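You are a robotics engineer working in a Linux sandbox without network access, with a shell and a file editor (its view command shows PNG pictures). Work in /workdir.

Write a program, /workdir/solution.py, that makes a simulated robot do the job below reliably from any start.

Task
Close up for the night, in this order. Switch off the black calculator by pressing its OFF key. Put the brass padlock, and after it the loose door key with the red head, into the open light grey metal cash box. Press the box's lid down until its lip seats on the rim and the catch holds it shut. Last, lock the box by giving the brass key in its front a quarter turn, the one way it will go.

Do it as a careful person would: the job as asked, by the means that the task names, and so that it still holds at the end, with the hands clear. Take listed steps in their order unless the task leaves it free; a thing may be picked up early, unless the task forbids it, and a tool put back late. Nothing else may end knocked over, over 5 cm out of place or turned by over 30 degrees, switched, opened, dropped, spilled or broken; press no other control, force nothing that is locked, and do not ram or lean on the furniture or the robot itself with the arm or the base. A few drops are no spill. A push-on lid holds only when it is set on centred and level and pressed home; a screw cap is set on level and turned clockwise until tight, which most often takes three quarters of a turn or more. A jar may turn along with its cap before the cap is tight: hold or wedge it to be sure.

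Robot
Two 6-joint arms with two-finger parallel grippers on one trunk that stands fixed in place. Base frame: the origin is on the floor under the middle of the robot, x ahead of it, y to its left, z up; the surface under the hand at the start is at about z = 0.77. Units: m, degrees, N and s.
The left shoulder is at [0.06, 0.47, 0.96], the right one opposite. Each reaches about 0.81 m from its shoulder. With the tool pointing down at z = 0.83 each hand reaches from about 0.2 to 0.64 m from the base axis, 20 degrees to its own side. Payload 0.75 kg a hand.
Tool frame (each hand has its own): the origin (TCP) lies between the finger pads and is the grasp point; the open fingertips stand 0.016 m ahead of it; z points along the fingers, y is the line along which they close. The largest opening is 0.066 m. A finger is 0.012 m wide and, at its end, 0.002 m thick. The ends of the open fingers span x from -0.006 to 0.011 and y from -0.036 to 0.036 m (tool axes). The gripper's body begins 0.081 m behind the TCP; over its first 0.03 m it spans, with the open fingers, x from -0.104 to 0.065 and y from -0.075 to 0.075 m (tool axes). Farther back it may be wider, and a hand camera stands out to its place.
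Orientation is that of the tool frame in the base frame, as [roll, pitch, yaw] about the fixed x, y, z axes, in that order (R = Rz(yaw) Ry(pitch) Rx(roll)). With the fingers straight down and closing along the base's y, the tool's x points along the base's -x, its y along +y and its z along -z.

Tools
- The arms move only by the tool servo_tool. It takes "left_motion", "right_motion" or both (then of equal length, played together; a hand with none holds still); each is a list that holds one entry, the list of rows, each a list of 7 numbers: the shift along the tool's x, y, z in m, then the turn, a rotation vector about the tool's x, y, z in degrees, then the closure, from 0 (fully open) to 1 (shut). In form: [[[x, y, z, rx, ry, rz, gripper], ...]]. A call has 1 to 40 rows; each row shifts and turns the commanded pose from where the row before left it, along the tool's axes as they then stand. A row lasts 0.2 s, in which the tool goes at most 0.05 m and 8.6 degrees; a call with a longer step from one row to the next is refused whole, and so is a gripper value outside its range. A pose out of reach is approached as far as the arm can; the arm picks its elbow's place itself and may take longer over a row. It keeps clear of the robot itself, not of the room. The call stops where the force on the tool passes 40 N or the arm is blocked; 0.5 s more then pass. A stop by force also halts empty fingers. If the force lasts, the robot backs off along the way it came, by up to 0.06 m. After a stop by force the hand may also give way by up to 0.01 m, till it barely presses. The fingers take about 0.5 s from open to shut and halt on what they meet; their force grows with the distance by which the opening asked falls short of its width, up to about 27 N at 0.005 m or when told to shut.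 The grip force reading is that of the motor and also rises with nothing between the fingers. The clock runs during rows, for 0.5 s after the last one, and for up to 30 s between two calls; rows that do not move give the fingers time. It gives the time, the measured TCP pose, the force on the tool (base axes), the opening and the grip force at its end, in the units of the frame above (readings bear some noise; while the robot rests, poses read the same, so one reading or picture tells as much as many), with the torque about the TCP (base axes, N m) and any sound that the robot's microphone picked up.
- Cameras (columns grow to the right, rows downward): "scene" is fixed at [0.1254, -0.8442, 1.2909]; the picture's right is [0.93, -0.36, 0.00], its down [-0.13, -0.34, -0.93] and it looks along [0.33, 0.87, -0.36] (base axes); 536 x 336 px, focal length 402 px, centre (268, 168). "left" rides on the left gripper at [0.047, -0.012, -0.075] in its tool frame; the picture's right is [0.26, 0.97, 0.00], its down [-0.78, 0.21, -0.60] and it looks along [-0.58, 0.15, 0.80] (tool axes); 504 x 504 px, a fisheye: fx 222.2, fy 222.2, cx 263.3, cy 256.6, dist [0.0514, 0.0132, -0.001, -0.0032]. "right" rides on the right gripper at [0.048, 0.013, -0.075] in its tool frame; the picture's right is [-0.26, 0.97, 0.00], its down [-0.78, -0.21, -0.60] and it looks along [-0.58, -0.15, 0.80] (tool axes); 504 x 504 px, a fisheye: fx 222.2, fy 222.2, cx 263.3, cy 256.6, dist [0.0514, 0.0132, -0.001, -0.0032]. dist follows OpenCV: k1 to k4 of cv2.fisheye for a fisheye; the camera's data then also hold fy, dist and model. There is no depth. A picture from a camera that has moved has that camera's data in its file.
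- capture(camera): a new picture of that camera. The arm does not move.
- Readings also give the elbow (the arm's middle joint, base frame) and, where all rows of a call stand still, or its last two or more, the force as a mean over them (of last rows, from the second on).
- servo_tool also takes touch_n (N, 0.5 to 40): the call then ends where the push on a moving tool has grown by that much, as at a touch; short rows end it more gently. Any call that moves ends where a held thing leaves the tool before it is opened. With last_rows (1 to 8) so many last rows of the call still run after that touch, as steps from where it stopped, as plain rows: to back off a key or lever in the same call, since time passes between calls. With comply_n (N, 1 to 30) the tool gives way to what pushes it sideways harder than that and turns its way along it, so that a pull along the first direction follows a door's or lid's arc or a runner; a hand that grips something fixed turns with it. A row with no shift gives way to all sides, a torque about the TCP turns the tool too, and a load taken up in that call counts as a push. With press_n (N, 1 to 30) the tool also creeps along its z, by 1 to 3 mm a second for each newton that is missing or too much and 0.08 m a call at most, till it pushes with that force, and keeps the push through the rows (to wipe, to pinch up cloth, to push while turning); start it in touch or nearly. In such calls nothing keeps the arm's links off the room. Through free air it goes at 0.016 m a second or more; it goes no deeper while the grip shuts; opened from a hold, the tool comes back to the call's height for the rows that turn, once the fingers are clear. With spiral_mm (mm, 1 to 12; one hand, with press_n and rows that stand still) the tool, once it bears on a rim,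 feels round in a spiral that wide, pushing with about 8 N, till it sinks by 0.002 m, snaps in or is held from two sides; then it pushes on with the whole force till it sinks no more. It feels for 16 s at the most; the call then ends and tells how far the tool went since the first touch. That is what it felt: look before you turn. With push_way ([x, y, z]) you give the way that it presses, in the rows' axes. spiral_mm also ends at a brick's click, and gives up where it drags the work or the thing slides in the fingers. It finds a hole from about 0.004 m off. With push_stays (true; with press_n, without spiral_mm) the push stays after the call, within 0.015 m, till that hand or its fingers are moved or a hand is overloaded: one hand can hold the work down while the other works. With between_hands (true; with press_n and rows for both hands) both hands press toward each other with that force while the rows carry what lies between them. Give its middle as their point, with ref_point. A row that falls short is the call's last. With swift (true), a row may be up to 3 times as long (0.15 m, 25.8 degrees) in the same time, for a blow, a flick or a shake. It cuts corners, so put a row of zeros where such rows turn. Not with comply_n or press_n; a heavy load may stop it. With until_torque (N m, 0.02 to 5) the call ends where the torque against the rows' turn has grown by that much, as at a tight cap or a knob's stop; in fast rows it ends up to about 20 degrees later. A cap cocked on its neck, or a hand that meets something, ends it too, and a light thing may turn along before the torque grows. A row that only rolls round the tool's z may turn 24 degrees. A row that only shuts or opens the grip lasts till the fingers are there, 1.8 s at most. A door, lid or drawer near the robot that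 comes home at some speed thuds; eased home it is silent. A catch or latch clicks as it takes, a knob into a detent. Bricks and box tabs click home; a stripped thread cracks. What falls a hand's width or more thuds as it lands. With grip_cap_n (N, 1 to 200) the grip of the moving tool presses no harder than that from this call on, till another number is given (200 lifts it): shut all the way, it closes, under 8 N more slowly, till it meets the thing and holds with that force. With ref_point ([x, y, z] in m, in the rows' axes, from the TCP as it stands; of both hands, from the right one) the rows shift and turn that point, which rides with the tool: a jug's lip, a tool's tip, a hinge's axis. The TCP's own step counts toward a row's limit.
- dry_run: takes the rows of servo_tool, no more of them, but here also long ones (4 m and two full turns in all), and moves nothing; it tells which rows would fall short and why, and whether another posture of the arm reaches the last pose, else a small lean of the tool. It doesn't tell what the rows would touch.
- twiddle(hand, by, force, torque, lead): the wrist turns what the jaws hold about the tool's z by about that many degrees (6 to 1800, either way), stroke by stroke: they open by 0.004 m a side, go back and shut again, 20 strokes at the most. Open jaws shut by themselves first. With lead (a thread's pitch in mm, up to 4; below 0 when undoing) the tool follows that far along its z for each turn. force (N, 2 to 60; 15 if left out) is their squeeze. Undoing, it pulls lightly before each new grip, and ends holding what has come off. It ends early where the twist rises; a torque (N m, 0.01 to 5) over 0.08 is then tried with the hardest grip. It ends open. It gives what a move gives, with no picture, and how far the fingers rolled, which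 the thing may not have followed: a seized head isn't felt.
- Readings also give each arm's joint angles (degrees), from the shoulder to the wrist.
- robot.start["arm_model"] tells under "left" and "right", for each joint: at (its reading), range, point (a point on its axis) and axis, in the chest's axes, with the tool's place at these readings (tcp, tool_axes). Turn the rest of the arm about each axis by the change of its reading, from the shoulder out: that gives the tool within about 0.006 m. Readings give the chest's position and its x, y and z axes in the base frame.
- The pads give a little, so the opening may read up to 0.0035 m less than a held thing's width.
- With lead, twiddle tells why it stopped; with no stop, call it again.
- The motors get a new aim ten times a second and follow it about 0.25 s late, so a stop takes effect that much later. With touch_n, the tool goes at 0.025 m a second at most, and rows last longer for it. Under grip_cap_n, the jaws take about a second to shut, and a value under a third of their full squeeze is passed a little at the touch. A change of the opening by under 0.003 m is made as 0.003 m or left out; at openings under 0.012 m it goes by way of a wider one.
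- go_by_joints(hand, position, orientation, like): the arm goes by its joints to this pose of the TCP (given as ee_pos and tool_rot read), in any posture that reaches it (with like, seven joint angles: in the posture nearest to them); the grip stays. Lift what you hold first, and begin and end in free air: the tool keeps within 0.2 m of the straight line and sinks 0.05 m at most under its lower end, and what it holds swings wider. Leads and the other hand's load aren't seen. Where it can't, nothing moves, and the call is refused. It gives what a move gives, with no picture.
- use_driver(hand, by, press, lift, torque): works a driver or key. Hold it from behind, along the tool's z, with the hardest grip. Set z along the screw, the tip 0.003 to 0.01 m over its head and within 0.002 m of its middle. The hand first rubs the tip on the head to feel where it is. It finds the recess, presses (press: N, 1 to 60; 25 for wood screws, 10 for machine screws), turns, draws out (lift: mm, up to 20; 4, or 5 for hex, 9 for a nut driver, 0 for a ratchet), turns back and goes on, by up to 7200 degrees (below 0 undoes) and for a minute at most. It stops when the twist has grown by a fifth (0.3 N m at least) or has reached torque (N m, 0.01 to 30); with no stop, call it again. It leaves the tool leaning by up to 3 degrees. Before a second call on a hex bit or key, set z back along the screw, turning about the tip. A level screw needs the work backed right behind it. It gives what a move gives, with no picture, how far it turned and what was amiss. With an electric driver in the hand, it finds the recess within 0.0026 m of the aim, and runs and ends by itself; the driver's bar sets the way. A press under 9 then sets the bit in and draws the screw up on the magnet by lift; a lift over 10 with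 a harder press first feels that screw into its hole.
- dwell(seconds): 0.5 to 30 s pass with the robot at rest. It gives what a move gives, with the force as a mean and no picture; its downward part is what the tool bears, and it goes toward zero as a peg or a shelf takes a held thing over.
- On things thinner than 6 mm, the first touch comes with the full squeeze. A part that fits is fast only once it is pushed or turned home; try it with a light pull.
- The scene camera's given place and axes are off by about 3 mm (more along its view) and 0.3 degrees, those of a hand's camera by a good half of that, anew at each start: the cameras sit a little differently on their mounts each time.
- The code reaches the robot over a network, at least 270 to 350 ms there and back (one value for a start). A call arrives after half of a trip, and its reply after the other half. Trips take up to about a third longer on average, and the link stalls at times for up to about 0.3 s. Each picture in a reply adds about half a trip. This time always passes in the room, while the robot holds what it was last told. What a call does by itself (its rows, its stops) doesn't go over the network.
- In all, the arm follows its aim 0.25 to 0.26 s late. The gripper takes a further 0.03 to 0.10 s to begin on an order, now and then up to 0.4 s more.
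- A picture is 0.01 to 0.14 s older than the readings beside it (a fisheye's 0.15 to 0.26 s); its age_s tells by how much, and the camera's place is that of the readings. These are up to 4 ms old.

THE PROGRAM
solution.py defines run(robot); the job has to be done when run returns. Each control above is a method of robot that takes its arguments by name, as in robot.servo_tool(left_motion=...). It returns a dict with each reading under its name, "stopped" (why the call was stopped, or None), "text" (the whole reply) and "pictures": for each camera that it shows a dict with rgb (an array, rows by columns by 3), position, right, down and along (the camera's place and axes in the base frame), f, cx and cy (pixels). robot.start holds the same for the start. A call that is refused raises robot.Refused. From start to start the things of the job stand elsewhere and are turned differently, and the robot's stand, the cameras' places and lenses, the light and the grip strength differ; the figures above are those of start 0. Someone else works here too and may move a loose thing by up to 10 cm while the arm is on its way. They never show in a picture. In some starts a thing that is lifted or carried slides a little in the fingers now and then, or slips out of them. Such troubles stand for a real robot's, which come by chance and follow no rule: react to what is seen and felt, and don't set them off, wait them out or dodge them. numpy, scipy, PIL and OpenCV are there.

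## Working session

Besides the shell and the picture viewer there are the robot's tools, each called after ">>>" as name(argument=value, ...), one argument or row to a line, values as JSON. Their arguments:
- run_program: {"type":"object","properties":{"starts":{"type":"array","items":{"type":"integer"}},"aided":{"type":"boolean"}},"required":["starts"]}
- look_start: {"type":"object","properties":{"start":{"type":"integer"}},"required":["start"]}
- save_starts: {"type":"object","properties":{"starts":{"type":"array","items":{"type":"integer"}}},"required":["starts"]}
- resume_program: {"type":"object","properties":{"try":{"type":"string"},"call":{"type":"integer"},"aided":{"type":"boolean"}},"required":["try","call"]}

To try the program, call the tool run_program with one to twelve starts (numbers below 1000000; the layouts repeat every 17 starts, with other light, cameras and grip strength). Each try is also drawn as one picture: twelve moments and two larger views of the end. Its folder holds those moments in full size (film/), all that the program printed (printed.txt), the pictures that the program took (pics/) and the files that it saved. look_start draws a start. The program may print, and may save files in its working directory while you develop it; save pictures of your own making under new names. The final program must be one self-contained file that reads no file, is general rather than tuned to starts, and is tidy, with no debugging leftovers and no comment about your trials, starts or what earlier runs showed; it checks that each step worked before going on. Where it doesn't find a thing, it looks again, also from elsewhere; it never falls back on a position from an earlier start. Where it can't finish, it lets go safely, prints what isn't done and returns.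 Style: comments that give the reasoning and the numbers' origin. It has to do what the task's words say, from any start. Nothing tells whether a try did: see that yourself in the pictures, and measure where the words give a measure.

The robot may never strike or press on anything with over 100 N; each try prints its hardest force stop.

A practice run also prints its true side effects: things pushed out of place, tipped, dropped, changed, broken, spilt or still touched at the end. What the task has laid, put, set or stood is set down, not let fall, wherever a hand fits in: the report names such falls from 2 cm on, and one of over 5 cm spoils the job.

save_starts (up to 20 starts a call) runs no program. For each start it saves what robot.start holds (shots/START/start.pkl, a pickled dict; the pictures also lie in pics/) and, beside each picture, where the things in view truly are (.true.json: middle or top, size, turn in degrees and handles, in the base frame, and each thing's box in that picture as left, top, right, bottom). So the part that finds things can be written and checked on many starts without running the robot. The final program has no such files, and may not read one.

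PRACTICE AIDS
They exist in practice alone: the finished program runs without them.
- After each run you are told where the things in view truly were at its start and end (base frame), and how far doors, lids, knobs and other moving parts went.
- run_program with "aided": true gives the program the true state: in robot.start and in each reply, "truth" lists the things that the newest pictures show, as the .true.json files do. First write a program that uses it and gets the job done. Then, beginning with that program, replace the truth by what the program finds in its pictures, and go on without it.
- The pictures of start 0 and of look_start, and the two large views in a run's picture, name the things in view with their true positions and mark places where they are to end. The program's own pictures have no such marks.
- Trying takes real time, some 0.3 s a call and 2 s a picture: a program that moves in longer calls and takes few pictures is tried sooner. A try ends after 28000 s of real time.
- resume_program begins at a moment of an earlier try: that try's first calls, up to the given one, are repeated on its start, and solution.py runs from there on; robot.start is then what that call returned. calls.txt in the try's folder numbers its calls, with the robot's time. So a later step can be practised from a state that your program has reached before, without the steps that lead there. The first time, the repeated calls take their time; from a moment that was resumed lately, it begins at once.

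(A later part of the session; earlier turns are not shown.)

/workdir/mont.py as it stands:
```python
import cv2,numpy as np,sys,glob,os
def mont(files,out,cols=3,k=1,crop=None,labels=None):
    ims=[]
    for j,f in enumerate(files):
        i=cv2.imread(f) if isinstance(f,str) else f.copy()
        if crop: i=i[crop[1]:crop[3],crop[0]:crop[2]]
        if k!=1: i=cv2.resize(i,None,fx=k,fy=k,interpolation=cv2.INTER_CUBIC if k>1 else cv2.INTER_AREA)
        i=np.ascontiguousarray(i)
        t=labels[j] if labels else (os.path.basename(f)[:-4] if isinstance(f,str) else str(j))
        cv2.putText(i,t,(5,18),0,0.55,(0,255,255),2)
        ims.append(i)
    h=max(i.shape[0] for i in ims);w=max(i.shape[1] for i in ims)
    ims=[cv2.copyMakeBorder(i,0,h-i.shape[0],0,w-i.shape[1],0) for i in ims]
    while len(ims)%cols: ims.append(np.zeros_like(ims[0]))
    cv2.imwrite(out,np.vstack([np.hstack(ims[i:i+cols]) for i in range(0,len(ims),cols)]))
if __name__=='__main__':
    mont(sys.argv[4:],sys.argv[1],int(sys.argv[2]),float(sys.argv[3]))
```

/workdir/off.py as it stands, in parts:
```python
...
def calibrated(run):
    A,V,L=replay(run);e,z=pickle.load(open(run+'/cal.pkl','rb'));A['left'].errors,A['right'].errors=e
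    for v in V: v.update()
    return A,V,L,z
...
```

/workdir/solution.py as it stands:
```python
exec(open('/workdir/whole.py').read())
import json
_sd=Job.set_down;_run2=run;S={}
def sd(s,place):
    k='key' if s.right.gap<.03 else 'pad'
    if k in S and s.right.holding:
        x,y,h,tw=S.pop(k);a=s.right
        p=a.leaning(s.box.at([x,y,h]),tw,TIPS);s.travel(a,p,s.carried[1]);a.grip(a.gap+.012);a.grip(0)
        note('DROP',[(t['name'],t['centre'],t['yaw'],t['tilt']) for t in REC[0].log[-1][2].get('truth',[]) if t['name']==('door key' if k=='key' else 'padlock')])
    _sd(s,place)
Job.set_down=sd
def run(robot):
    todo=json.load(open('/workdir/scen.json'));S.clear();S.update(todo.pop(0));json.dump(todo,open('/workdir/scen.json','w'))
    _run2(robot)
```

```bash
cd /workdir && cat src/20_arm.py src/30_things.py
```

```text
# --------------------------------------------------------------------- arms

class Arm:
    """One arm. Poses given to it and by it are true ones, corrected by the calibration."""

    REACH = 0.593       # shoulder to wrist; the links make 0.606, where the arm is singular
    EASY = 0.584        # the most that is chosen freely: beyond it, false stops by force are common
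    STRETCHED = 0.55    # from here on, the joints' friction alone can read as the 40 N of a stop

    def __init__(self, robot, side):
        self.robot, self.side, start = robot, side, robot.start
        chest = Pose(start["chest position"], square_up(np.transpose(start["chest axes"])))
        self.chain = Chain(start["arm_model"][side], chest)
        self.errors = np.zeros(12)
        self.opening, self.aim, self.lead, self.clicks = OPEN, None, np.zeros(6), 0
        self._take(start)

    def _take(self, reply):
        roll, pitch, yaw = reply[self.side + "_tool_rot"]
        self.read = Pose(reply[self.side + "_ee_pos"],
                         turn(Z, yaw) @ turn(Y, pitch) @ turn(X, roll))
        self.q = np.radians(reply[self.side + "_joint angles"])[JOINTS]
        self.gap = reply[self.side + "_finger_gap"]
        self.stopped = reply.get("stopped")
        self.clicks += "click" in str(reply.get("heard"))

    @property
    def pose(self):
        true, read = self.chain.forward(self.q + self.errors[:6])[0], self.chain.forward(self.q)[0]
        return true @ read.inverse() @ self.read

    @property
    def holding(self):
        """Fingers that are told to shut and have nothing between them read a gap of zero."""
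        return self.opening == 0 and self.gap > 0.0005

    def look(self):
        """A picture, taken once the hand has stood still for longer than a picture's age."""
        self._take(self.robot.dwell(seconds=0.5))
        return View(self.robot.capture(camera=self.side)["pictures"][self.side], self)

    def joints_for(self, pose):
        """True joint angles for a pose, elbow up and forearm unflipped; None if out of reach."""
        out = self.stretch(pose)
        if np.linalg.norm(out) > self.REACH:
            return None
        q = np.radians([heading(out) * np.sign(self.chain.axes[0, 2]), 30, 70, 0, 60, 0])
        seed, axes, _ = self.chain.forward(q)
        x = seed.R.T @ pose.R[:, 0]
        q[5] = np.arctan2(x[1], x[0]) * np.sign(axes[5] @ seed.R[:, 2])
        q = self.chain.inverse(pose, q)
        if q is None:
            return None
        q = np.radians(wrap(np.degrees(q)))
        low, high = self.chain.limits.T + self.errors[:6]
        margin = np.radians(4)
        fits = np.all((q > low + margin) & (q < high - margin))
        return q if fits and q[4] > np.radians(10) and abs(q[3]) < np.radians(120) else None

    def reaches(self, *poses):
        return all(self.joints_for(pose) is not None for pose in poses)

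    def bearing(self, point):
        return heading(point - self.chain.shoulder)

    def stretch(self, pose):
        """From the shoulder to the wrist."""
        return pose.at([0, 0, -WRIST]) - self.chain.shoulder

    def leaning(self, point, twist=0, offset=(0, 0, 0), least=0):
        """The pose that brings `offset` (tool axes) to a point: fingers down, camera towards
        the shoulder but for `twist`, then leant away from the shoulder as far as reach needs."""
        across = unit(np.cross(np.asarray(point) - self.chain.shoulder, Z))
        upright = turn(Z, self.bearing(point) + twist) @ DOWN
        for lean in range(least, 66, 2):
            R = turn(across, lean) @ upright
            pose = Pose(point - R @ offset, R)
            if np.linalg.norm(self.stretch(pose)) < self.EASY:
                break
        return pose

    def raised(self, pose, by):
        """A pose lifted, and drawn towards the shoulder if that takes it out of reach."""
        pose = pose.shifted([0, 0, by])
        out = self.stretch(pose)
        reach = np.sqrt(max(self.EASY ** 2 - out[2] ** 2, 0))
        return pose.shifted(-max(np.linalg.norm(out[:2]) - reach, 0) * unit(out * [1, 1, 0]))

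    def path(self, start, target, step):
        """True joint angles on the way to a target: straight in position, turning by the joints."""
        goal = self.joints_for(target)
        if goal is None:
            raise Failed(f"the {self.side} arm cannot take the pose at {target.p.round(2)}")
        between = [self.chain.forward(start + s * (goal - start))[0] for s in np.linspace(0, 1, 7)]
        swing = sum(np.linalg.norm(rotvec(a.R.T @ b.R)) for a, b in zip(between, between[1:]))
        here = between[0].p
        count = int(max(np.linalg.norm(target.p - here) / step, np.degrees(swing) / 6)) + 1
        for s in np.arange(1, count + 1) / count:
            guess = start + s * (goal - start)
            q = self.chain.inverse(Pose(here + s * (target.p - here),
                                        self.chain.forward(guess)[0].R), guess)
            yield guess if q is None else q

    def _command(self, q, change):
        """The pose to command for the readings q, when the joints get there by `change`.

        A joint sags by 2.5 degrees for each metre of its lever, and moves only once its command
        leads by its friction. The lead is put in at once, or a reversing hand would go astray.
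        """
        tool, axes, points = self.chain.forward(q)
        lever = np.cross(axes, tool.at([0, 0, -WRIST / 2]) - points)[:, 2]
        friction = np.radians([0.14, 0.25 + 1.6 * abs(lever[1]), 0.45, 0.1, 0.28, 0.2])
        self.lead = np.clip(self.lead + 10 * change / friction, -1, 1)
        return self.chain.forward(q + np.radians(2.5) * lever + self.lead * friction)[0]

    def _rows(self, targets, step):
        """The rows through the targets, the target of each row, and the readings aimed at."""
        q = self.q if self.aim is None else self.aim
        last, rows, bound_for = self._command(q, 0), [], []
        for number, target in enumerate(targets):
            for true in self.path(q + self.errors[:6], target, step):
                command = self._command(true - self.errors[:6], true - self.errors[:6] - q)
                shift = last.inverse() @ command
                # A row may go 0.05 m and 8.6 degrees at most.
                parts = int(max(np.linalg.norm(shift.p) / 0.048,
                                np.degrees(np.linalg.norm(rotvec(shift.R))) / 8.4)) + 1
                spin = rotvec(shift.R) / parts
                rows += [[*(rot(-k * spin) @ shift.p / parts), *np.degrees(spin)]
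                         for k in range(parts)]
                bound_for += [number] * parts
                q, last = true - self.errors[:6], command
        return rows, bound_for, q

    def _play(self, rows):
        """Send the rows; the index of the one that was stopped, or None."""
        closure = float(np.clip(1 - self.opening / OPEN, 0, 1))
        rows = [[float(x) for x in row] + [closure] for row in rows]
        for first in range(0, len(rows), 40):
            self._take(self.robot.servo_tool(**{self.side + "_motion": [rows[first:first + 40]]}))
            if self.stopped:
                self.aim, self.lead = None, np.zeros(6)     # the command was taken back
                row = re.search(r"row (\d+)", self.stopped)
                return min(first + (int(row[1]) if row else 40), len(rows)) - 1
        return None

    def move(self, *targets, step=0.03, pushing=False):
        """One pass through the targets, `step` metres a row.

        The next move makes up for what this one misses, unless this one is `pushing`: then
        the next starts from this one's aim, so that no force builds up against a thing.
        A stop by force that friction can explain is followed by a slower try.
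        """
        for slower in (1, 2, 3, 4):
            rows, bound_for, aim = self._rows(targets, step / slower)
            self.aim = aim if pushing else None
            stop = self._play(rows)
            if (stop is None or pushing or "force" not in self.stopped
                    or np.linalg.norm(self.stretch(self.pose)) < self.STRETCHED):
                return
            targets = targets[bound_for[stop]:]

    def miss(self, target):
        """How far the TCP is from a target; a degree counts as a millimetre."""
        here = self.pose
        return max(np.linalg.norm(target.p - here.p),
                   0.001 * np.degrees(np.linalg.norm(rotvec(target.R @ here.R.T))))

    def go(self, *targets, within=0.005, step=0.03):
        """Move through free air, then add what is missing till the last target is met."""
        self.move(*targets, step=step)
        for _ in range(5):
            if self.miss(targets[-1]) < within:
                return
            if self.stopped and self.miss(targets[-1]) > 0.03:
                break
            self.move(targets[-1], step=step)
        if self.miss(targets[-1]) > within + 0.01:
            raise Failed(f"the {self.side} hand is held up on its way to {targets[-1].p.round(2)}")

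    def lower(self, target, give, beyond=0.008):
        """Feel straight down to a target and up to `beyond` past it; the height over it reached.

        The force reading is mostly friction, but the height is exact. So the hand sinks in
        small steps till something clicks or it stays behind by `give`, each millimetre of
        which presses with about 1.5 N. Friction can hold it for two steps too, so a halt
        well above the target has to last one step longer.
        """
        aim = height = self.pose.p[2] - target.p[2]
        clicks, lag = self.clicks, 0
        while lag < give + 0.003 * (height > 0.004) and height > -beyond and self.clicks == clicks:
            before, aim = height, aim - 0.003
            self.move(target.shifted([0, 0, aim]), pushing=True)
            *aside, height = self.pose.p - target.p
            lag += 0.003 - max(before - height, 0)
            if before - height > 0.0015:        # still free
                lag = 0
                if np.linalg.norm(aside) > 0.0025:
                    self.aim, aim = None, height
            if self.stopped:
                aim = height
        return height

    def grip(self, opening):
        """Set the opening with the arm at rest; the opening that results."""
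        self.opening = min(opening, OPEN)
        self._play([[0] * 6] * 2)
        return self.gap


# -------------------------------------------------------------------- things

def colours(rgb):
    """Brightness, and the shares by which red exceeds green and green exceeds blue.

    As (red, yellow): lace (0.02, 0.03) with brown (0.13, 0.08), wood (0.16, 0.07),
    brass (0.13, 0.15 or more), the key's head (0.28, 0.03). Colour casts add up to 0.02.
    """
    total = rgb.sum(-1) + 20
    return total / 3, (rgb[..., 0] - rgb[..., 1]) / total, (rgb[..., 1] - rgb[..., 2]) / total


def ramp(value, low, high):
    return np.clip((value - low) / (high - low), 0, 1)


def brass(rgb):
    _, red, yellow = colours(rgb)
    return ramp(yellow - red / 2, 0.03, 0.07)


def steel(rgb, seen):
    """Steel is dark without being brown, which nothing on the lace or the wood is."""
    light, red, yellow = colours(rgb)
    return ramp(light / np.percentile(light[seen], 90) + 3 * (red + yellow), 0.85, 0.5)


def inside(x, y, x_range, y_range):
    return (x > x_range[0]) & (x < x_range[1]) & (y > y_range[0]) & (y < y_range[1])


class Thing:
    """A thing that is found by matching its top with a drawing of it.

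    `features` turns a picture into layers, and `drawing` gives the same layers for points
    x, y (mm, in the thing's frame), with a mask of the points that count. `top` is the height
    of the drawn face over what the thing lies on, `radius` the drawing's, `middle` the place
    to look at, and `likeness` the least correlation that counts as the thing.
    """

    middle = np.zeros(3)

    def _drawn(self, yaw, step):
        half = np.arange(-round(self.radius / step), round(self.radius / step) + 1) * step * 1000
        c, s = np.cos(np.radians(yaw)), np.sin(np.radians(yaw))
        a, b = np.meshgrid(half, half, indexing="ij")
        layers, mask = self.drawing(c * a + s * b, c * b - s * a)
        return [blur(layer, 0.8) for layer in layers], mask.astype(np.float32)

    def _scores(self, layers, seen, yaw, step):
        """Correlation with the drawing at each place, over the points that can be seen."""
        def total(image, kernel):
            return cv2.filter2D(image, -1, kernel, borderType=cv2.BORDER_CONSTANT)

        drawn, mask = self._drawn(yaw, step)
        count = np.maximum(total(seen, mask), 1)
        both = 0
        here = total(seen * sum(layer ** 2 for layer in layers), mask)
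        there = total(seen, mask * sum(layer ** 2 for layer in drawn))
        for layer, wanted in zip(layers, drawn):
            a, b = total(seen * layer, mask), total(seen, mask * wanted)
            both = both + total(seen * layer, mask * wanted) - a * b / count
            here, there = here - a * a / count, there - b * b / count
        # A faint likeness is noise, and a small part in view proves little.
        share = np.clip(there / there.max(), 0, 1) * count / mask.sum()
        score = both / np.sqrt(np.maximum(here, there / 3) * there + 1e-3 * count)
        return np.nan_to_num(score) * ramp(share, 0.1, 0.4)

    def _best(self, view, grid, yaws):
        rgb, seen = view.sample(grid.points)
        seen &= view.pixel_size(grid.points) < 0.004
        if seen.sum() < 100:
            return 0.0, grid.frame
        layers = [blur(layer, 0.8) for layer in self.features(rgb, seen)]
        with np.errstate(invalid="ignore", divide="ignore"):
            scores = np.array([self._scores(layers, seen.astype(np.float32), yaw, grid.step)
                               for yaw in yaws])
        k, row, column = np.unravel_index(scores.argmax(), scores.shape)
        return scores.max(), flat_pose(*grid.point(row, column), yaws[k])

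    def match(self, view, floor, near=None, within=0.12):
        """The best likeness in a view and the pose for it: anywhere, or around a point."""
        z = floor + self.top
        if near is None:
            grid = table_grid(z, 0.0025)
        else:
            span = np.array([-1, 1]) * (within + self.radius)
            grid = Grid(flat_pose(near[0], near[1], z, 0), span, span, 0.002)
        return self.refine(view, self._best(view, grid, np.arange(-180, 180, 10))[1])

    def refine(self, view, pose):
        span = np.array([-1, 1]) * self.radius * 1.15
        grid = Grid(flat_pose(*pose.p, 0), span, span, max(0.0006, self.radius / 130))
        return self._best(view, grid, pose.yaw + np.arange(-9, 10, 1.5))


class Calculator(Thing):
    """Its origin is the top of the OFF key: the corner key next to the display's end."""

    name, top, radius, likeness = "calculator", 0.018, 0.125, 0.62
    middle = np.array([0.042, 0.005, 0])

    def features(self, rgb, seen):
        light, red, _ = colours(rgb)
        return [np.log(light), 5 * red]

    def drawing(self, x, y):
        # Five keys along x and four along y, measured from above: 18 by 15.5, 21.2 and 20.8 apart.
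        along, across = np.round(x / 21.2), np.round(y / 20.8)
        keys = (inside(along, across, (-1, 5), (-1, 4))
                & inside(x - 21.2 * along, y - 20.8 * across, (-9, 9), (-7.7, 7.7)))
        brown = keys & ((along == 0) | ((along == 1) & (across < 2)))
        display = inside(x, y, (14, 92), (-45, -25))
        light = np.select([brown, keys | display], [115, 175], 60)
        red = np.select([brown, keys, display], [0.08, 0.02, -0.02], 0.01)
        return [np.log(light), 5 * red], inside(x, y, (-14, 97), (-54, 70))

    def is_off(self, view, pose):
        """True if the middle of the display is in view and blank; a digit is half as bright."""
        rgb, seen = view.sample(Grid(pose, (0.028, 0.082), (-0.038, -0.030), 0.0005).points)
        light = blur(rgb.sum(-1), 2)
        return seen.all() and np.percentile(light, 2) > 0.8 * np.median(light)


class Loose(Thing):
    """A thing to pick up across its `width`, which runs along y. The fingers are tilted by
    `most_tilt` at most, and aim at `depth` under the table's face."""

    def outline(self):
        return edges((*self.extent, 0), (*self.extent, -self.top))


class Padlock(Loose):
    """Its origin is the middle of the brass body; x points away from the shackle."""

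    name, top, radius, likeness = "padlock", 0.014, 0.056, 0.8
    width, most_tilt, depth = 0.040, 30, -0.004     # clear of the mat, which they would drag
    extent = ((-0.045, 0.0175), (-0.02, 0.02))

    def features(self, rgb, seen):
        return [brass(rgb), 0.6 * steel(rgb, seen)]

    def drawing(self, x, y):
        body = inside(x, y, (-17.5, 17.5), (-20, 20))
        shackle = (x < -17.5) & (np.abs(np.hypot(np.minimum(x + 31, 0), y) - 10.5) < 3.5)
        return [body, 0.6 * shackle], inside(x, y, (-48, 28), (-30, 30))


class DoorKey(Loose):
    """Its origin is on the red head, 4 mm from its middle towards the blade, where the fingers
    cannot slip off its rounded end; x points away from the blade."""

    name, top, radius, likeness = "door key", 0.0025, 0.05, 0.8
    width, most_tilt, depth = 0.022, 0, 0.008       # so thin an edge wants tips pressed down flat
    extent = ((-0.035, 0.015), (-0.011, 0.011))

    def features(self, rgb, seen):
        _, red, yellow = colours(rgb)
        return [ramp(red - 2 * yellow, 0.05, 0.15), 0.6 * steel(rgb, seen)]

    def drawing(self, x, y):
        head = ((x - 4) ** 4 + y ** 4 < 11.3 ** 4) & (np.hypot(x - 7, y) > 3.5)
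        blade = inside(x, y, (-34, -7), (-4, 4))
        return [head, 0.6 * blade], inside(x, y, (-40, 25), (-21, 21))


def grey(rgb):
    _, red, yellow = colours(rgb)
    return ramp(red + yellow, 0.16, 0.03)


class Rim(Thing):
    """The outline of the cash box; x points from the key to the hinge."""

    top, radius = 0.054, 0.195

    def features(self, rgb, seen):
        return [grey(rgb)]

    def drawing(self, x, y):
        return [inside(x, y, (-83, 83), (-123, 123))], inside(x, y, (-110, 50), (-146, 146))


class CashBox(Thing):
    """Known by the round, flat bow of its key, which is the origin; x points at the box."""

    name, top, radius, likeness = "cash box", 0.0345, 0.085, 0.8
    middle = np.array([0.05, 0, 0])

    def features(self, rgb, seen):
        return [0.3 * grey(rgb), brass(rgb)]

    def drawing(self, x, y):
        bow = (np.hypot(x, y) < 11.7) | inside(x, y, (0, 20), (-4, 4))
        lock = inside(x, y, (13, 30), (-12, 12))
        return [0.3 * (x > 21), bow], inside(x, y, (-22, 40), (-70, 70)) & ~lock

    def refine(self, view, pose):
        """The bow gives the place; the long rim gives the turn more exactly."""
        score, bow = super().refine(view, pose)
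        _, rim = Rim().refine(view, self.body(bow).shifted([0, 0, Rim.top]))
        return score, Pose(bow.p, rim.R)

    def body(self, bow):
        """The box's own frame: on the table, under its middle."""
        return Pose(bow.at([0.108, 0, -self.top]), bow.R)
```

```bash
cd /workdir && cat src/35_room.py; cat build.py whole.py off.py
```

```text
# ----------------------------------------------------------------- clearance

def edges(near, far):
    """Points along the edges of a block between two rectangles (x range, y range, z)."""
    corners = np.array([[[xs[i], ys[j], z] for i, j in ((0, 0), (0, 1), (1, 1), (1, 0))]
                        for xs, ys, z in (near, far)])
    ends = [(corners[0], corners[1]), (corners, np.roll(corners, 1, axis=1))]
    return np.vstack([np.linspace(a, b, 12).reshape(-1, 3) for a, b in ends])


def hand_outline(opening):
    """The hand's outline in tool axes, from the given sizes and from pictures of it."""
    finger = edges(((-0.003, 0.008), (0, 0.003), TIP), ((-0.030, 0.033), (0, 0.036), -0.075))
    finger = finger + [0, opening / 2, 0]
    blocks = [((-0.03, 0.03), (-0.075, 0.075), -0.081, -0.105),     # rail
              ((0.035, 0.065), (-0.035, 0.035), -0.070, -0.100),    # camera
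              ((-0.118, -0.04), (-0.027, 0.027), -0.090, -0.147),   # bracket
              ((-0.045, 0.045), (-0.045, 0.045), -0.105, -0.220)]   # wrist
    return np.vstack([finger, finger * [1, -1, 1]]
                     + [edges((xs, ys, a), (xs, ys, b)) for xs, ys, a, b in blocks])


def off_block(points, low, high):
    """Distance of points from a block; below zero inside it."""
    out = np.maximum(np.subtract(low, points), points - high)
    return np.linalg.norm(np.maximum(out, 0), axis=-1) + np.minimum(out.max(-1), 0)


def lid_frame(box, angle):
    """On the hinge; the lid lies along -x."""
    return box @ Pose([0.086, 0, 0.056], turn(Y, angle))


def off_box(box, angle, points):
    """Least distance of points from the box's walls, its key and its lid at this angle."""
    local = box.local(points)
    walls = np.hypot(off_block(local[:, :2], (-0.081, -0.121), (0.081, 0.121)),
                     np.maximum(local[:, 2] - 0.055, 0))
    lid = off_block(lid_frame(box, angle).local(points), (-0.177, -0.126, 0), (0, 0.126, 0.045))
    key = off_block(local, (-0.12, -0.012, 0), (-0.083, 0.012, 0.04))
    return min(walls.min(), lid.min(), key.min())


import glob,re
head=open('src/head.txt').read() if glob.glob('src/head.txt') else ''
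s=head+''.join(open(f).read() for f in sorted(glob.glob('src/*.py')))
s=re.sub(r'(?m)^ *note\(.*\)\n','',s).rstrip()+'\n'
assert 'note(' not in s
open('final.py','w').write(s);compile(s,'final','exec');print(len(s.splitlines()),'lines; long:',[i+1 for i,l in enumerate(s.splitlines()) if len(l)>100])
import sys,glob,pickle;sys.path.insert(0,'/workdir')
exec(compile(''.join(open(f).read() for f in sorted(glob.glob('/workdir/src/*.py'))),'src','exec'))
from devarm import Rec
np.set_printoptions(precision=4,suppress=True,linewidth=200)
REC=[];JOBS=[];NOTES=[]
def note(*a): NOTES.append(' '.join(str(x) for x in [len(REC[0].log)-1,*[round(float(x),4) if isinstance(x,(float,np.floating)) else x for x in a]]))
_run=run;_init=Job.__init__
def init(s,r): _init(s,r);JOBS.append(s)
Job.__init__=init
def run(robot):
    robot=Rec(robot);REC[:]=[robot];JOBS.clear();NOTES.clear()
    try: _run(robot)
    finally:
        robot.save();j=JOBS[0];pickle.dump(([j.left.errors,j.right.errors],j.table),open('cal.pkl','wb'))
        for i,(n,k,o) in enumerate(robot.log):
            if o.get('stopped') or o.get('heard'): NOTES.append('%d EVENT %s %s'%(i,o.get('heard'),(o.get('stopped') or '')[:150]))
        open('notes.txt','w').write('\n'.join(sorted(NOTES,key=lambda l:int(l.split()[0])))+'\n')
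"""offline helpers"""
import glob,pickle,json,os,sys,time
exec(''.join(open(f).read() for f in sorted(glob.glob('/workdir/src/*.py'))))
from mont import mont
np.set_printoptions(precision=4,suppress=True,linewidth=200)
class FakeArm:
    def __init__(s,st,h):
        s.side=h;s.chain=Chain(st['arm_model'][h],Pose(st['chest position'],square_up(np.transpose(st['chest axes']))));s.errors=np.zeros(12)
    def take(s,o):
        h=s.side;s.q=np.radians(o[h+'_joint angles'])[JOINTS];r,p,y=o[h+'_tool_rot'];s.read=Pose(o[h+'_ee_pos'],turn(Z,y)@turn(Y,p)@turn(X,r));s.gap=o[h+'_finger_gap']
def replay(run):
    L=pickle.load(open(run+'/log.pkl','rb'));A={h:FakeArm(L[0][2],h) for h in('left','right')};V=[]
    for i,(n,k,o) in enumerate(L):
        if 'right_ee_pos' in o:
            for a in A.values(): a.take(o)
        for h,d in o.get('pictures',{}).items():
            if h!='scene':
                v=View(d,A[h]);v.truth=o.get('truth');v.call=i;v.tool=A[h].read;V.append(v)
    return A,V,L
def bgr(x): return np.ascontiguousarray(np.clip(x,0,255).astype(np.uint8)[...,::-1])
def calibrated(run):
    A,V,L=replay(run);e,z=pickle.load(open(run+'/cal.pkl','rb'));A['left'].errors,A['right'].errors=e
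    for v in V: v.update()
    return A,V,L,z
def ruler(g,img,every=.01):
    im=bgr(img)
    for k in np.arange(np.ceil(g.xs[0]/every),np.floor(g.xs[-1]/every)+1):
        r=int(round((k*every-g.xs[0])/g.step));ov=im.copy();cv2.line(ov,(0,r),(im.shape[1],r),(0,255,0) if k else (0,0,255));im=cv2.addWeighted(im,.65,ov,.35,0);cv2.putText(im,'%d'%round(k*every*1000),(0,r),0,.35,(255,255,0))
    for k in np.arange(np.ceil(g.ys[0]/every),np.floor(g.ys[-1]/every)+1):
        c=int(round((k*every-g.ys[0])/g.step));ov=im.copy();cv2.line(ov,(c,0),(c,im.shape[0]),(0,255,0) if k else (0,0,255));im=cv2.addWeighted(im,.65,ov,.35,0);cv2.putText(im,'%d'%round(k*every*1000),(c,im.shape[0]-3),0,.35,(255,255,0))
    return im
def truths(L):
    T={}
    for n,k,o in L:
        for t in o.get('truth') or []:
            if 'centre' in t: T.setdefault(t['name'],t)
    return T
_cache={}
def data(s,run='008'):
    r='runs/%s_start%d'%(run,s);A,V,L,z=calibrated(r);return V[2:],truths(L),z
def note(*a): print(*a)
```

```bash
cd /workdir && sed -n 1,330p src/40_job.py
```

```text
# ------------------------------------------------------------------- the job

CORNER = np.array([0.008, 0, TIP])      # the lowest point of fingertips that lean
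TIPS = np.array([0.003, 0, TIP])        # the middle of their edge
BOX_FLOOR, LID_TOP = 0.005, 0.086       # over the table
LID_OPEN = 105                          # degrees, where the lid rests on its stop
BOW_WIDTH, BOW_THICKNESS = 0.0215, 0.003    # as the gripping fingers read them
ROLL = (-13, 6)     # about the key's axis: from the wrist's singularity to the end of the reach
# Places of the TCP, with twist and lean, from which each hand's camera covers its side of the
# table. They differ in every joint, as the calibration needs, and clear the open lid.
OVERVIEW = {"left": [((0.35, 0.12, 1.05), 50, 0), ((0.42, 0.10, 1.06), 45, 30),
                     ((0.33, 0.02, 0.97), -10, 20), ((0.36, 0.04, 0.95), 95, 0)],
            "right": [((0.36, -0.25, 1.05), -35, 0), ((0.34, -0.30, 0.93), -10, 30),
                      ((0.42, -0.12, 1.00), -115, 0), ((0.47, -0.30, 0.95), 50, 0),
                      ((0.58, -0.27, 1.02), -20, 16)]}
REST = {"left": Pose([0.33, 0.36, 1.05], DOWN), "right": Pose([0.33, -0.36, 1.05], DOWN)}


def best(options):
    """Of pairs (worth, item), the item of most worth; None if there is none."""
    return max(options, key=lambda option: option[0], default=(0, None))[1]


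class Job:
    """The right hand works the calculator and the loose things, the left one the box."""

    def __init__(self, robot):
        self.left, self.right = Arm(robot, "left"), Arm(robot, "right")
        self.calibration = Calibration([self.left, self.right])
        self.calculator, self.cash_box = Calculator(), CashBox()
        self.padlock, self.door_key = Padlock(), DoorKey()
        self.views = {}         # each arm's last overview
        self.seen = {}          # where each thing was last seen
        self.stowed = []        # outlines of what lies in the box
        self.lid = LID_OPEN
        self.carried = None     # for a thing in the right hand: where it was taken, and its outline

    @property
    def table(self):
        return self.calibration.z

    @property
    def box(self):
        return self.cash_box.body(self.seen[self.cash_box])

    def room(self, points):
        return off_box(self.box, self.lid, points)

    def over_box(self, point, margin=0.0):
        return np.all(np.abs(self.box.local(point)[:2]) < np.array([0.08, 0.12]) + margin)

    # Getting about

    def travel(self, arm, target, load=None, within=0.005):
        """Up, across and down, no higher than it takes to pass over the box and by its lid."""
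        outline = hand_outline(max(arm.opening, arm.gap))
        outline = outline if load is None else np.vstack([outline, load])
        for height in (0.075, 0.11, 0.16, 0.24):
            way = [arm.raised(pose, max(self.table + height - pose.at(outline)[:, 2].min(), 0))
                   for pose in (arm.pose, target)]
            *_, risen = arm.path(arm.q + arm.errors[:6], way[0], 1)
            across = arm.path(risen, way[1], 0.02)
            if self.cash_box not in self.seen or all(
                    self.room(arm.chain.forward(q)[0].at(outline)) > 0.012 for q in across):
                break
        arm.go(*way, target, within=within)

    def rest(self, arm):
        self.travel(arm, REST[arm.side], within=0.02)

    # Looking

    def overview(self, arm, shift=(0, 0, 0)):
        self.views[arm], arm.opening = [], OPEN
        for point, twist, lean in OVERVIEW[arm.side]:
            arm.go(arm.leaning(np.add(point, shift), twist, least=lean), within=0.02)
            self.views[arm].append(arm.look())
        return self.views[arm]

    def look_at(self, arm, point, distance, twist=0):
        """A picture with the point straight ahead of the camera, where no finger hides it."""
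        ahead = [0.047, 0, distance - 0.075]        # the camera's given place, and on from it
        arm.opening = OPEN
        self.travel(arm, arm.leaning(point, twist, ahead), within=0.015)
        return arm.look()

    def spot(self, thing, views, near=None):
        """Note a thing's pose if one of the views shows it."""
        score, pose = max((thing.match(view, self.table, near) for view in views),
                          key=lambda match: match[0])
        note(thing.name, score, pose.p, pose.yaw)
        if score >= thing.likeness:
            self.seen[thing] = pose
        return score >= thing.likeness

    def find(self, arm, thing, distance):
        """A close look at a thing, which may have been moved; its pose and the picture."""
        for shift in (None, (0, 0, 0), (-0.06, 0.06, 0.03), (-0.03, -0.08, 0.03)):
            if shift is not None:
                self.rest(arm)
                if not self.spot(thing, self.overview(arm, shift)):
                    continue
            elif thing not in self.seen and not self.spot(thing, self.views[arm]):
                continue
            for farther, twist in ((0, 0), (0, 0), (0.08, -40)):
                expected = self.seen[thing]
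                view = self.look_at(arm, expected.at(thing.middle), distance + farther, twist)
                if (self.spot(thing, [view], expected.p)
                        and np.linalg.norm(self.seen[thing].p - expected.p) < 0.035):
                    return self.seen[thing], view
        raise Failed(f"the {thing.name} is not to be found")

    def calibrate(self):
        for shift in ((0, 0, 0), (-0.05, -0.04, 0.02), (-0.03, 0.04, 0.04)):
            views = []
            for arm in (self.left, self.right):
                views += self.overview(arm, shift)
                arm.go(REST[arm.side], within=0.02)
            if self.calibration.fit(views):
                if not self.spot(self.cash_box, self.views[self.left]):
                    self.find(self.left, self.cash_box, 0.28)
                    self.rest(self.left)
                return
        raise Failed("the hand cameras' pictures do not agree")

    # The calculator

    def switch_off(self):
        arm, calculator, presses = self.right, self.calculator, 0
        for _ in range(7):
            key, view = self.find(arm, calculator, 0.22)
            if presses and calculator.is_off(view, key):
                return
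            if presses == 3:
                break
            # The next key is 3 mm away, so aim anew from just above, with the last picture.
            self.travel(arm, arm.leaning(key.p + 0.035 * Z, 0, CORNER))
            if (self.spot(calculator, [arm.look()], key.p)
                    and np.linalg.norm(self.seen[calculator].p - key.p) < 0.008):
                press = arm.leaning(self.seen[calculator].p, 0, CORNER)
                arm.opening, presses = 0, presses + 1
                arm.go(press.shifted(0.014 * Z), within=0.003, step=0.007)
                arm.lower(press, give=0.005 + 0.003 * presses)
                arm.move(arm.raised(press, 0.035), step=0.015)
        raise Failed("the calculator's display does not go blank")

    # The padlock and the door key

    def grasp(self, thing, pose, opening):
        """The grasp, fingertips on the table, that keeps clear of the box, or None. It is tilted
        as the hand will have to lean in the box, so that the thing comes to lie level there."""
        arm, options = self.right, []
        there = arm.leaning(self.box.at([0.02, -0.06, BOX_FLOOR]), 0, TIPS)
        wanted = np.degrees(np.arccos(-there.R[2, 2]))
        for tilt in range(0, thing.most_tilt + 1, 5):
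            for yaw in (pose.yaw, pose.yaw + 180):
                R = turn(Z, yaw) @ turn(Y, -tilt) @ DOWN
                low = (R @ (CORNER - TIPS))[2]
                grasp = Pose(pose.p - R @ TIPS - (thing.top + low) * Z, R)
                room = self.room(grasp.at(hand_outline(opening)))
                if room > 0.003 and arm.reaches(grasp.shifted(-0.015 * Z), grasp.shifted(0.04 * Z)):
                    twist = abs(wrap(yaw - arm.bearing(pose.p)))
                    worth = min(room, 0.02) - abs(tilt - wanted) / 3000 - twist / 1e5
                    options.append((worth, grasp))
        return best(options)

    def drag(self, thing, pose):
        """Draw a thing that lies too near the box or too far off into the open, under the shut
        fingertips, whose rubber holds it better than the table does."""
        arm = self.right
        way = 0.05 * unit((self.box.at([-0.15, -0.3, 0]) - pose.p) * [1, 1, 0])
        touches = [arm.leaning(pose.p, twist, TIPS, lean)
                   for lean in (0, 15, 30) for twist in (0, -45, 45, -90, 90)]
        rooms = [min(self.room(touch.at(hand_outline(0))), 0.015) for touch in touches]
        touch = best((room, touch) for room, touch in zip(rooms, touches)
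                     if room > 0.002 and arm.reaches(touch, touch.shifted(way)))
        if touch is None:
            raise Failed(f"the hand cannot get at the {thing.name}")
        arm.opening = 0
        self.travel(arm, arm.raised(touch, 0.02), within=0.003)
        touch = touch.shifted(arm.lower(touch, 0.004) * Z)
        note('drag', touch.at(TIPS), touch.R[:, 2])
        arm.move(touch.shifted(way - 0.004 * Z), step=0.005, pushing=True)
        arm.move(arm.raised(touch.shifted(way), 0.04), step=0.015)
        self.seen[thing] = pose.shifted(way)

    def pick(self, thing):
        """Try to take a thing up; True if it is then `carried`."""
        arm, opening = self.right, thing.width + 0.016
        pose, _ = self.find(arm, thing, 0.18)
        grasp = self.grasp(thing, pose, opening)
        if grasp is None:
            self.drag(thing, pose)
            return False
        arm.opening = opening
        self.travel(arm, grasp.shifted((thing.top + 0.022) * Z), within=0.004)
        # It is still there unless the picture shows otherwise. From so low, glare can hide brass
        # and a shadow can pass for the shackle, so whole quarter turns do not count.
        if self.spot(thing, [arm.look()], pose.p):
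            moved = pose.inverse() @ self.seen[thing]
            if np.linalg.norm(moved.p) > 0.008 or abs(wrap(4 * moved.yaw)) / 4 > 15:
                return False
        height = arm.lower(grasp, 0.004, thing.depth)
        grasp = grasp.shifted(height * Z)
        note('touch', height)
        if height < 0.007:      # beside the thing, not on it
            # The pads give, so a thing that is held squarely reads up to 3.5 mm too narrow.
            if -0.005 < arm.grip(0) - thing.width < 0.003:
                note('gap', arm.gap)
                self.carried = grasp, arm.pose.shifted(-height * Z).local(pose.at(thing.outline()))
                arm.move(grasp.shifted(0.015 * Z), step=0.005)
                return True
            note('gap', arm.gap)
            arm.grip(opening)
        arm.move(arm.raised(grasp, 0.04), step=0.015)
        return False

    def berth(self, thing, load, x_range):
        """The pose for setting a load on the box's floor: clear of walls, lid and contents,
        and as level as can be, since the hand has to lean to reach over the wall."""
        arm, options = self.right, []
        outline = np.vstack([hand_outline(thing.width + 0.01), load])
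        for x in np.arange(*x_range, 0.01):
            for y in np.arange(-0.07, 0.03, 0.01):
                point = self.box.at([x, y, BOX_FLOOR])
                for twist in range(-150, 151, 15):
                    pose = arm.leaning(point, twist, TIPS)
                    pose = pose.shifted((point[2] - pose.at(outline)[:, 2].min()) * Z)
                    points = pose.at(outline)
                    room = min([self.room(points)]
                               + [off_block(frame.local(points), low, high).min()
                                  for frame, low, high in self.stowed])
                    drop = pose.at(load)[:, 2].mean() - point[2] - thing.top / 2
                    worth = min(room, 0.015) - drop ** 2 / 0.04 - abs(twist) / 1e5
                    options.append((worth, room, drop, pose))
        for _, room, drop, pose in sorted(options, key=lambda option: -option[0]):
            if room > 0.004 and arm.reaches(pose.shifted(-0.02 * Z), pose.shifted(0.015 * Z)):
                note('berth', room, drop, self.box.local(pose.at(TIPS)), pose.R[:, 2])
                return pose
        raise Failed(f"the hand cannot set the {thing.name} down in the box")

    def set_down(self, place):
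        """Carry what is held to a pose, and let go of it once it bears there. If it slips out
        on the way, the hand stays where that happened."""
        arm, (_, load) = self.right, self.carried
        try:
            if arm.holding:
                self.travel(arm, arm.raised(place, 0.07), load)
            if arm.holding:
                arm.go(place.shifted(0.015 * Z), within=0.004, step=0.012)
        except Failed:
            if arm.holding:
                raise
        note('gap', arm.gap)
        if arm.holding:
            height = arm.lower(place, 0.004)
            note('touch', height, arm.gap)
            arm.move(place.shifted(height * Z))
            arm.grip(arm.gap + 0.009)
        self.carried = None
        # Out of the box before the fingers open wide.
        arm.move(arm.raised(arm.pose, max(self.table + 0.09 - arm.pose.at(TIPS)[2], 0)), step=0.012)

    def in_box(self, thing):
        """Look into the box; True if the thing lies there."""
        middle = self.box.at([0, -0.03, BOX_FLOOR])
        for distance, twist in ((0.24, 0), (0.30, -50), (0.20, 40)):
            view = self.look_at(self.right, middle, distance, twist)
            score, pose = thing.match(view, self.table + BOX_FLOOR, middle, within=0.15)
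            note('in box', score, self.box.local(pose.p))
            # Against the plain floor a lesser likeness will do.
            if score > thing.likeness - 0.15 and self.over_box(pose.p):
                self.stowed.append((pose, thing.outline().min(0), thing.outline().max(0)))
                return True
            if score > thing.likeness:
                self.seen[thing] = pose
                break
        return False

    def stow(self, thing, x_range):
        """Put a thing into the box, somewhere in x_range of the box's frame."""
        arm = self.right
        for _ in range(8):
            self.find(arm, self.cash_box, 0.26)
            if self.pick(thing):
                self.set_down(self.berth(thing, self.carried[1], x_range))
                self.seen[thing] = flat_pose(*arm.pose.at(TIPS)[:2], self.table, 0)
                if self.over_box(self.seen[thing].p, 0.06) and self.in_box(thing):
                    return
        raise Failed(f"the {thing.name} does not stay in the hand")

    # The lid

    def fork(self, angle):
        """The open fingers around the lid's left edge, the lower one at the lip of a lid that
        stands at this angle.

        An upright lid is met from in front, which saves reach. As it comes down the fingers dip
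        to its top side, which keeps the hand off the table. They roll about the lip without
        sliding on it, or they would drag the light box along.
        """
        dip = np.interp(angle, [20, 58, 97], [-27, 0, 25])
        for dip in np.radians(dip + np.arange(0, 20, 2)):
            z = turn(Z, np.interp(angle, [20, 97], [10, 25])) @ [0, -np.cos(dip), np.sin(dip)]
            y = unit(z * z[2] - Z)
            R = np.c_[np.cross(y, z), y, z]
            depth = 0.02 + 0.06 * max(np.tan(dip), 0)   # so that both fingers overlap the lid
            pose = lid_frame(self.box, angle) @ Pose(
                [-0.135, 0.125, 0] - R @ [0, OPEN / 2, TIP - depth], R)
            if self.left.reaches(pose):
                break
        return pose

    def lower_lid(self):
        """One finger tips the lid over; the other catches it and lets it down onto the rim."""
        arm, first, last = self.left, self.fork(97), self.fork(8)
        self.travel(arm, Pose(first.at([0, 0, -0.07]), first.R), within=0.003)
        arm.go(first, within=0.004, step=0.012)
        arm.move(*[self.fork(angle) for angle in range(90, 15, -8)], step=0.008)
        arm.go(last, within=0.002, step=0.005)
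        arm.move(last.shifted(self.box.R @ [0, 0.035, 0]), step=0.002)
        arm.move(last.shifted(self.box.R @ [0, 0.06, 0.08]))

    def press_lid(self, give):
        """Press the lid above its catch; how far its top then stands over that of a shut one."""
        arm = self.left
        press = arm.leaning(self.box.at([-0.062, 0, LID_TOP]), 0, CORNER, least=10)
        arm.opening = 0
        self.travel(arm, press.shifted(0.03 * Z))
        height = arm.lower(press, give, beyond=0.012)
```

```bash
cd /workdir && sed -n 331,700p src/40_job.py
```

```text
        arm.move(arm.raised(press, 0.04), step=0.015)
        return height

    def shut_lid(self):
        """Shut is a lid whose top is felt at the right height, once its catch has clicked or a
        second, harder press has found nothing more to give."""
        arm, clicks, presses = self.left, self.left.clicks, 0
        self.rest(self.right)
        for _ in range(4):
            if self.lid == LID_OPEN:
                self.find(arm, self.cash_box, 0.28)
                self.lower_lid()
                self.lid = 0
            self.find(arm, self.cash_box, 0.28)
            height = self.press_lid(0.012 + 0.008 * presses)
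            note('lid', height, arm.clicks - clicks)
            if height < -0.011:         # nothing was under the fingers
                self.lid = LID_OPEN
                continue
            presses += 1
            if height < 0.005 and (arm.clicks > clicks or presses > 1):
                return
        raise Failed("the lid does not go home")

    # The lock

    def at_bow(self, roll, back=0.0):
        """The TCP at the bow's middle, pitched away from the box, rolled about the key's axis."""
        bow = self.seen[self.cash_box]
        pose = bow @ Pose(np.zeros(3), turn(X, roll) @ turn(Y, -32) @ DOWN)
        return Pose(pose.at([-0.001, 0, -back]), pose.R)

    def stroke(self, way):
        """Grip the bow, roll it on, and let go; the gap that the fingers found.

        The table and the wrist allow little roll, but the fingers do the rest: once the bow is
        aslant they press it upright, and the gap falls from its width to its thickness. The
        roll ends 5 degrees past upright, which the pads take up at the key's stop.
        """
        arm, (first, last) = self.left, sorted(ROLL, reverse=way < 0)
        arm.go(self.at_bow(first), within=0.003, step=0.01)
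        gap = arm.grip(0)
        aslant = np.degrees(np.arcsin(np.clip((gap - BOW_THICKNESS) / BOW_WIDTH, 0, 1)))
        last = np.clip(way * (aslant + 5), *ROLL)
        arm.move(*[self.at_bow(roll) for roll in np.linspace(first, last, 7)[1:]])
        note('bow', gap, arm.gap, arm.miss(self.at_bow(last)), arm.clicks)
        arm.grip(0.04)
        return gap

    def lock(self):
        """The bow lies flat in an open lock and stands upright in a locked one."""
        arm, way, gaps = self.left, -1, []
        for _ in range(10):
            if not gaps:
                self.find(arm, self.cash_box, 0.18)
                arm.opening = 0.04
                self.travel(arm, self.at_bow(0, 0.05))
            gaps.append(self.stroke(way))
            if max(gaps[-2:]) < 0.0005:                     # the fingers keep missing it
                arm.move(self.at_bow(0, 0.05), step=0.01)
                gaps = []
            elif 0.0005 < gaps[-1] < BOW_THICKNESS + 0.0015:
                arm.move(self.at_bow(0, 0.05), step=0.01)
                return
            elif len(gaps) == 4 and min(gaps) > BOW_WIDTH - 0.001:
                way = -way                                  # still flat: it goes the other way
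        raise Failed("the key does not turn")

    # The end

    def withdraw(self, arm):
        """Put back what is still carried, let go, and take the hand out of the way."""
        if arm is self.right and self.carried:
            self.set_down(self.carried[0])
        elif arm.holding:
            arm.grip(arm.gap + 0.015)
        self.rest(arm)
        arm.grip(OPEN)


def run(robot):
    job = Job(robot)
    steps = [("looking the table over", job.calibrate),
             ("switching off the calculator", job.switch_off),
             ("putting the padlock in", lambda: job.stow(job.padlock, (0.01, 0.045))),
             ("putting the door key in", lambda: job.stow(job.door_key, (-0.04, 0.045))),
             ("shutting the lid", job.shut_lid),
             ("locking the box", job.lock)]
    try:
        while steps:
            steps[0][1]()
            steps.pop(0)
        print("The calculator is off; the padlock and the door key are locked in the cash box.")
    except (Failed, robot.Refused) as reason:
        print(f"Stopped, as {reason}. Not done: {', '.join(name for name, _ in steps)}.")
    for arm in (job.right, job.left):
        try:
            job.withdraw(arm)
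        except (Failed, robot.Refused) as reason:
            print(f"The {arm.side} hand is not back at rest: {reason}.")
```

```bash
cd /workdir && cat > src/head.txt <<'EOF'
"""Close up for the night: calculator off, padlock and door key into the cash box, lid shut, locked.

The pose readings are several degrees off and the force readings are mostly friction, so:
- the arms are first calibrated from the hand cameras' pictures of the table;
- each thing is found by matching a drawing of it, and found again just before it is touched;
- a touch is told by the hand's height falling behind its command, not by force.

Lengths are in metres and angles in degrees, unless a comment says otherwise. The sizes of the
things are measured in pictures of them. Poses are in the robot's base frame.
"""
EOF
python3 build.py && cp final.py solution.py
cat > t_box.py <<'EOF'
from off import *
run=sys.argv[1]
A,V,L,z=calibrated(run)
print(open(run+'/notes.txt').read())
EOF
python3 t_box.py runs/020_start55 | tail -40; ls runs | tail -50
```

```text
1214 lines; long: []
29 cash box 0.8716 [0.3909 0.0153 0.8086] -4.5
29 calculator 0.8102 [ 0.6611 -0.2411  0.7921] 8.5
32 calculator 0.8115 [ 0.6636 -0.2406  0.7921] 8.5
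35 calculator 0.7877 [ 0.6631 -0.2411  0.7921] 8.5
42 EVENT click 
46 calculator 0.821 [ 0.6637 -0.2407  0.7921] 8.5
49 cash box 0.8957 [0.3922 0.0153 0.8086] -1.5
49 padlock 0.9295 [ 0.336  -0.0921  0.7881] 120.0
52 padlock 0.928 [ 0.3344 -0.0917  0.7881] 118.5
55 padlock 0.9179 [ 0.3348 -0.0913  0.7881] 117.0
67 touch 0.0003
68 gap 0.0392
69 berth 0.0216 0.0021 [ 0.01   -0.05    0.0075] [ 0.1498  0.1442 -0.9781]
72 DROP [('padlock', [0.375, -0.043, 0.779], -9.0, 0)]
72 gap 0.0
76 in box 0.6436 [-0.1041  0.0047  0.019 ]
79 in box 0.9137 [-0.1216 -0.0762  0.019 ]
82 cash box 0.793 [0.3943 0.016  0.8086] -1.5
85 cash box 0.7894 [0.3943 0.0167 0.8086] -1.5
88 cash box 0.7992 [0.3949 0.0167 0.8086] -1.5
104 cash box 0.8893 [0.3922 0.0153 0.8086] -1.5
107 cash box 0.7945 [0.3948 0.0167 0.8086] -3.0
110 cash box 0.7882 [0.3942 0.0167 0.8086] -1.5
113 cash box 0.7976 [0.3948 0.0167 0.8086] -1.5
129 cash box 0.8928 [0.394  0.014  0.8086] -1.5
132 cash box 0.7864 [0.3947 0.0167 0.8086] -1.5
135 cash box 0.7933 [0.3947 0.016  0.8086] -1.5
138 cash box 0.7957 [0.3947 0.0167 0.8086] -1.5
154 cash box 0.8603 [0.3909 0.0147 0.8086] 0.0
157 cash box 0.7937 [0.3942 0.0167 0.8086] -1.5
160 cash box 0.7909 [0.3942 0.0167 0.8086] -1.5
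163 cash box 0.7931 [0.3949 0.0167 0.8086] -1.5

002_start9
003_start0
004_start16
004_start4
004_start7
005_start0
006_start0
007_start0
008_start17
008_start18
008_start19
008_start20
008_start21
008_start22
008_start23
008_start24
008_start25
009_start17
010_start17
011_start17
012_start17
013_start17
014_start35
014_start36
014_start37
014_start40
015_start38
015_start39
015_start41
015_start42
015_start43
015_start49
016_start44
016_start45
016_start46
016_start47
016_start48
016_start50
016_start51
016_start66
017_start46
018_start47
019_start47
020_start52
020_start53
020_start55
020_start57
```

>>> run_program(
  starts=[102,103],
)

```text
start 102: the program ran to its end; ended at 345 s after 170 calls; force stops 0; side effects: none; picture: runs/021_start102/film.png
truly, at the start (base frame, m): padlock middle [0.421, -0.281, 0.779], turned -155.0 degrees; cash box top [0.5, 0.07, 0.775], turned -90.0 degrees; door key middle [0.476, -0.142, 0.772], turned 3.0 degrees; cash box lid middle [0.63, 0.071, 0.905], turned to 105.0 degrees (shut 0.0, open 105.0); cash box key middle [0.393, 0.07, 0.804], turned to 90.0 degrees (shut 0.0, open 90.0); lace mat middle [0.37, -0.19, 0.771], turned -89.0 degrees; cash box middle [0.5, 0.07, 0.798], turned -90.0 degrees
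truly, at the end (base frame, m): off key middle [0.664, -0.183, 0.787], slid to -0.0 (shut 0.0, open 0.002); cash box lid middle [0.505, 0.069, 0.848], turned to -0.0 degrees (shut 0.0, open 105.0); cash box key middle [0.4, 0.074, 0.804], turned to -0.0 degrees (shut 0.0, open 90.0); lace mat middle [0.372, -0.183, 0.771], turned -88.0 degrees; fibre tag middle [0.61, 0.39, 0.771], turned -74.0 degrees; fibre tag middle [0.61, 0.31, 0.771], turned -82.0 degrees; fibre tag middle [0.61, 0.23, 0.771], turned -90.0 degrees; tape roll middle [0.58, 0.58, 0.794], turned -90.0 degrees; cash box middle [0.507, 0.069, 0.798], turned -93.0 degrees
truly, parts that move: cash box lid turns from 0 (shut) to 105 (open) degrees: 105 at the start, -0 to 105 on the way, -0 at the end; cash box key turns from 0 (shut) to 90 (open) degrees: 90 at the start, -0 to 90 on the way, -0 at the end; off key slides from 0 (shut) to 2 (open) mm: -0 at the start, -0 to 2 on the way, -0 at the end; clear key slides from 0 (shut) to 2 (open) mm: -0 at the start, -0 to -0 on the way, -0 at the end; equals key slides from 0 (shut) to 2 (open) mm: -0 at the start, -0 to -0 on the way, -0 at the end; minus key slides from 0 (shut) to 2 (open) mm: -0 at the start, -0 to -0 on the way, -0 at the end; plus key slides from 0 (shut) to 2 (open) mm: -0 at the start, -0 to -0 on the way, -0 at the end; divide key slides from 0 (shut) to 2 (open) mm: -0 at the start, -0 to -0 on the way, -0 at the end
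The calculator is off; the padlock and the door key are locked in the cash box.

start 103: the program ran to its end; ended at 345 s after 170 calls; force stops 0; side effects: none; picture: runs/021_start103/film.png
truly, at the start (base frame, m): padlock middle [0.351, -0.185, 0.779], turned 21.0 degrees; cash box top [0.5, 0.12, 0.775], turned -90.0 degrees; door key middle [0.452, -0.098, 0.772], turned -95.0 degrees; cash box lid middle [0.63, 0.121, 0.905], turned to 105.0 degrees (shut 0.0, open 105.0); cash box key middle [0.393, 0.12, 0.804], turned to 90.0 degrees (shut 0.0, open 90.0); cash box middle [0.5, 0.12, 0.798], turned -90.0 degrees
truly, at the end (base frame, m): off key middle [0.664, -0.133, 0.787], slid to -0.0 (shut 0.0, open 0.002); cash box lid middle [0.497, 0.118, 0.848], turned to -0.0 degrees (shut 0.0, open 105.0); cash box key middle [0.392, 0.123, 0.804], turned to -0.0 degrees (shut 0.0, open 90.0); lace mat middle [0.364, -0.139, 0.771], turned -89.0 degrees; fibre tag middle [0.61, 0.36, 0.771], turned -82.0 degrees; cash box middle [0.499, 0.117, 0.798], turned -93.0 degrees; fibre tag middle [0.61, 0.28, 0.771], turned -90.0 degrees; fibre tag middle [0.61, 0.44, 0.771], turned -74.0 degrees
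truly, parts that move: cash box lid turns from 0 (shut) to 105 (open) degrees: 105 at the start, -0 to 105 on the way, -0 at the end; cash box key turns from 0 (shut) to 90 (open) degrees: 90 at the start, -0 to 90 on the way, -0 at the end; off key slides from 0 (shut) to 2 (open) mm: -0 at the start, -0 to 1.3 on the way, -0 at the end; clear key slides from 0 (shut) to 2 (open) mm: -0 at the start, -0 to -0 on the way, -0 at the end; minus key slides from 0 (shut) to 2 (open) mm: -0 at the start, -0 to -0 on the way, -0 at the end; equals key slides from 0 (shut) to 2 (open) mm: -0 at the start, -0 to -0 on the way, -0 at the end; plus key slides from 0 (shut) to 2 (open) mm: -0 at the start, -0 to -0 on the way, -0 at the end; divide key slides from 0 (shut) to 2 (open) mm: -0 at the start, -0 to -0 on the way, -0 at the end
The calculator is off; the padlock and the door key are locked in the cash box.
```

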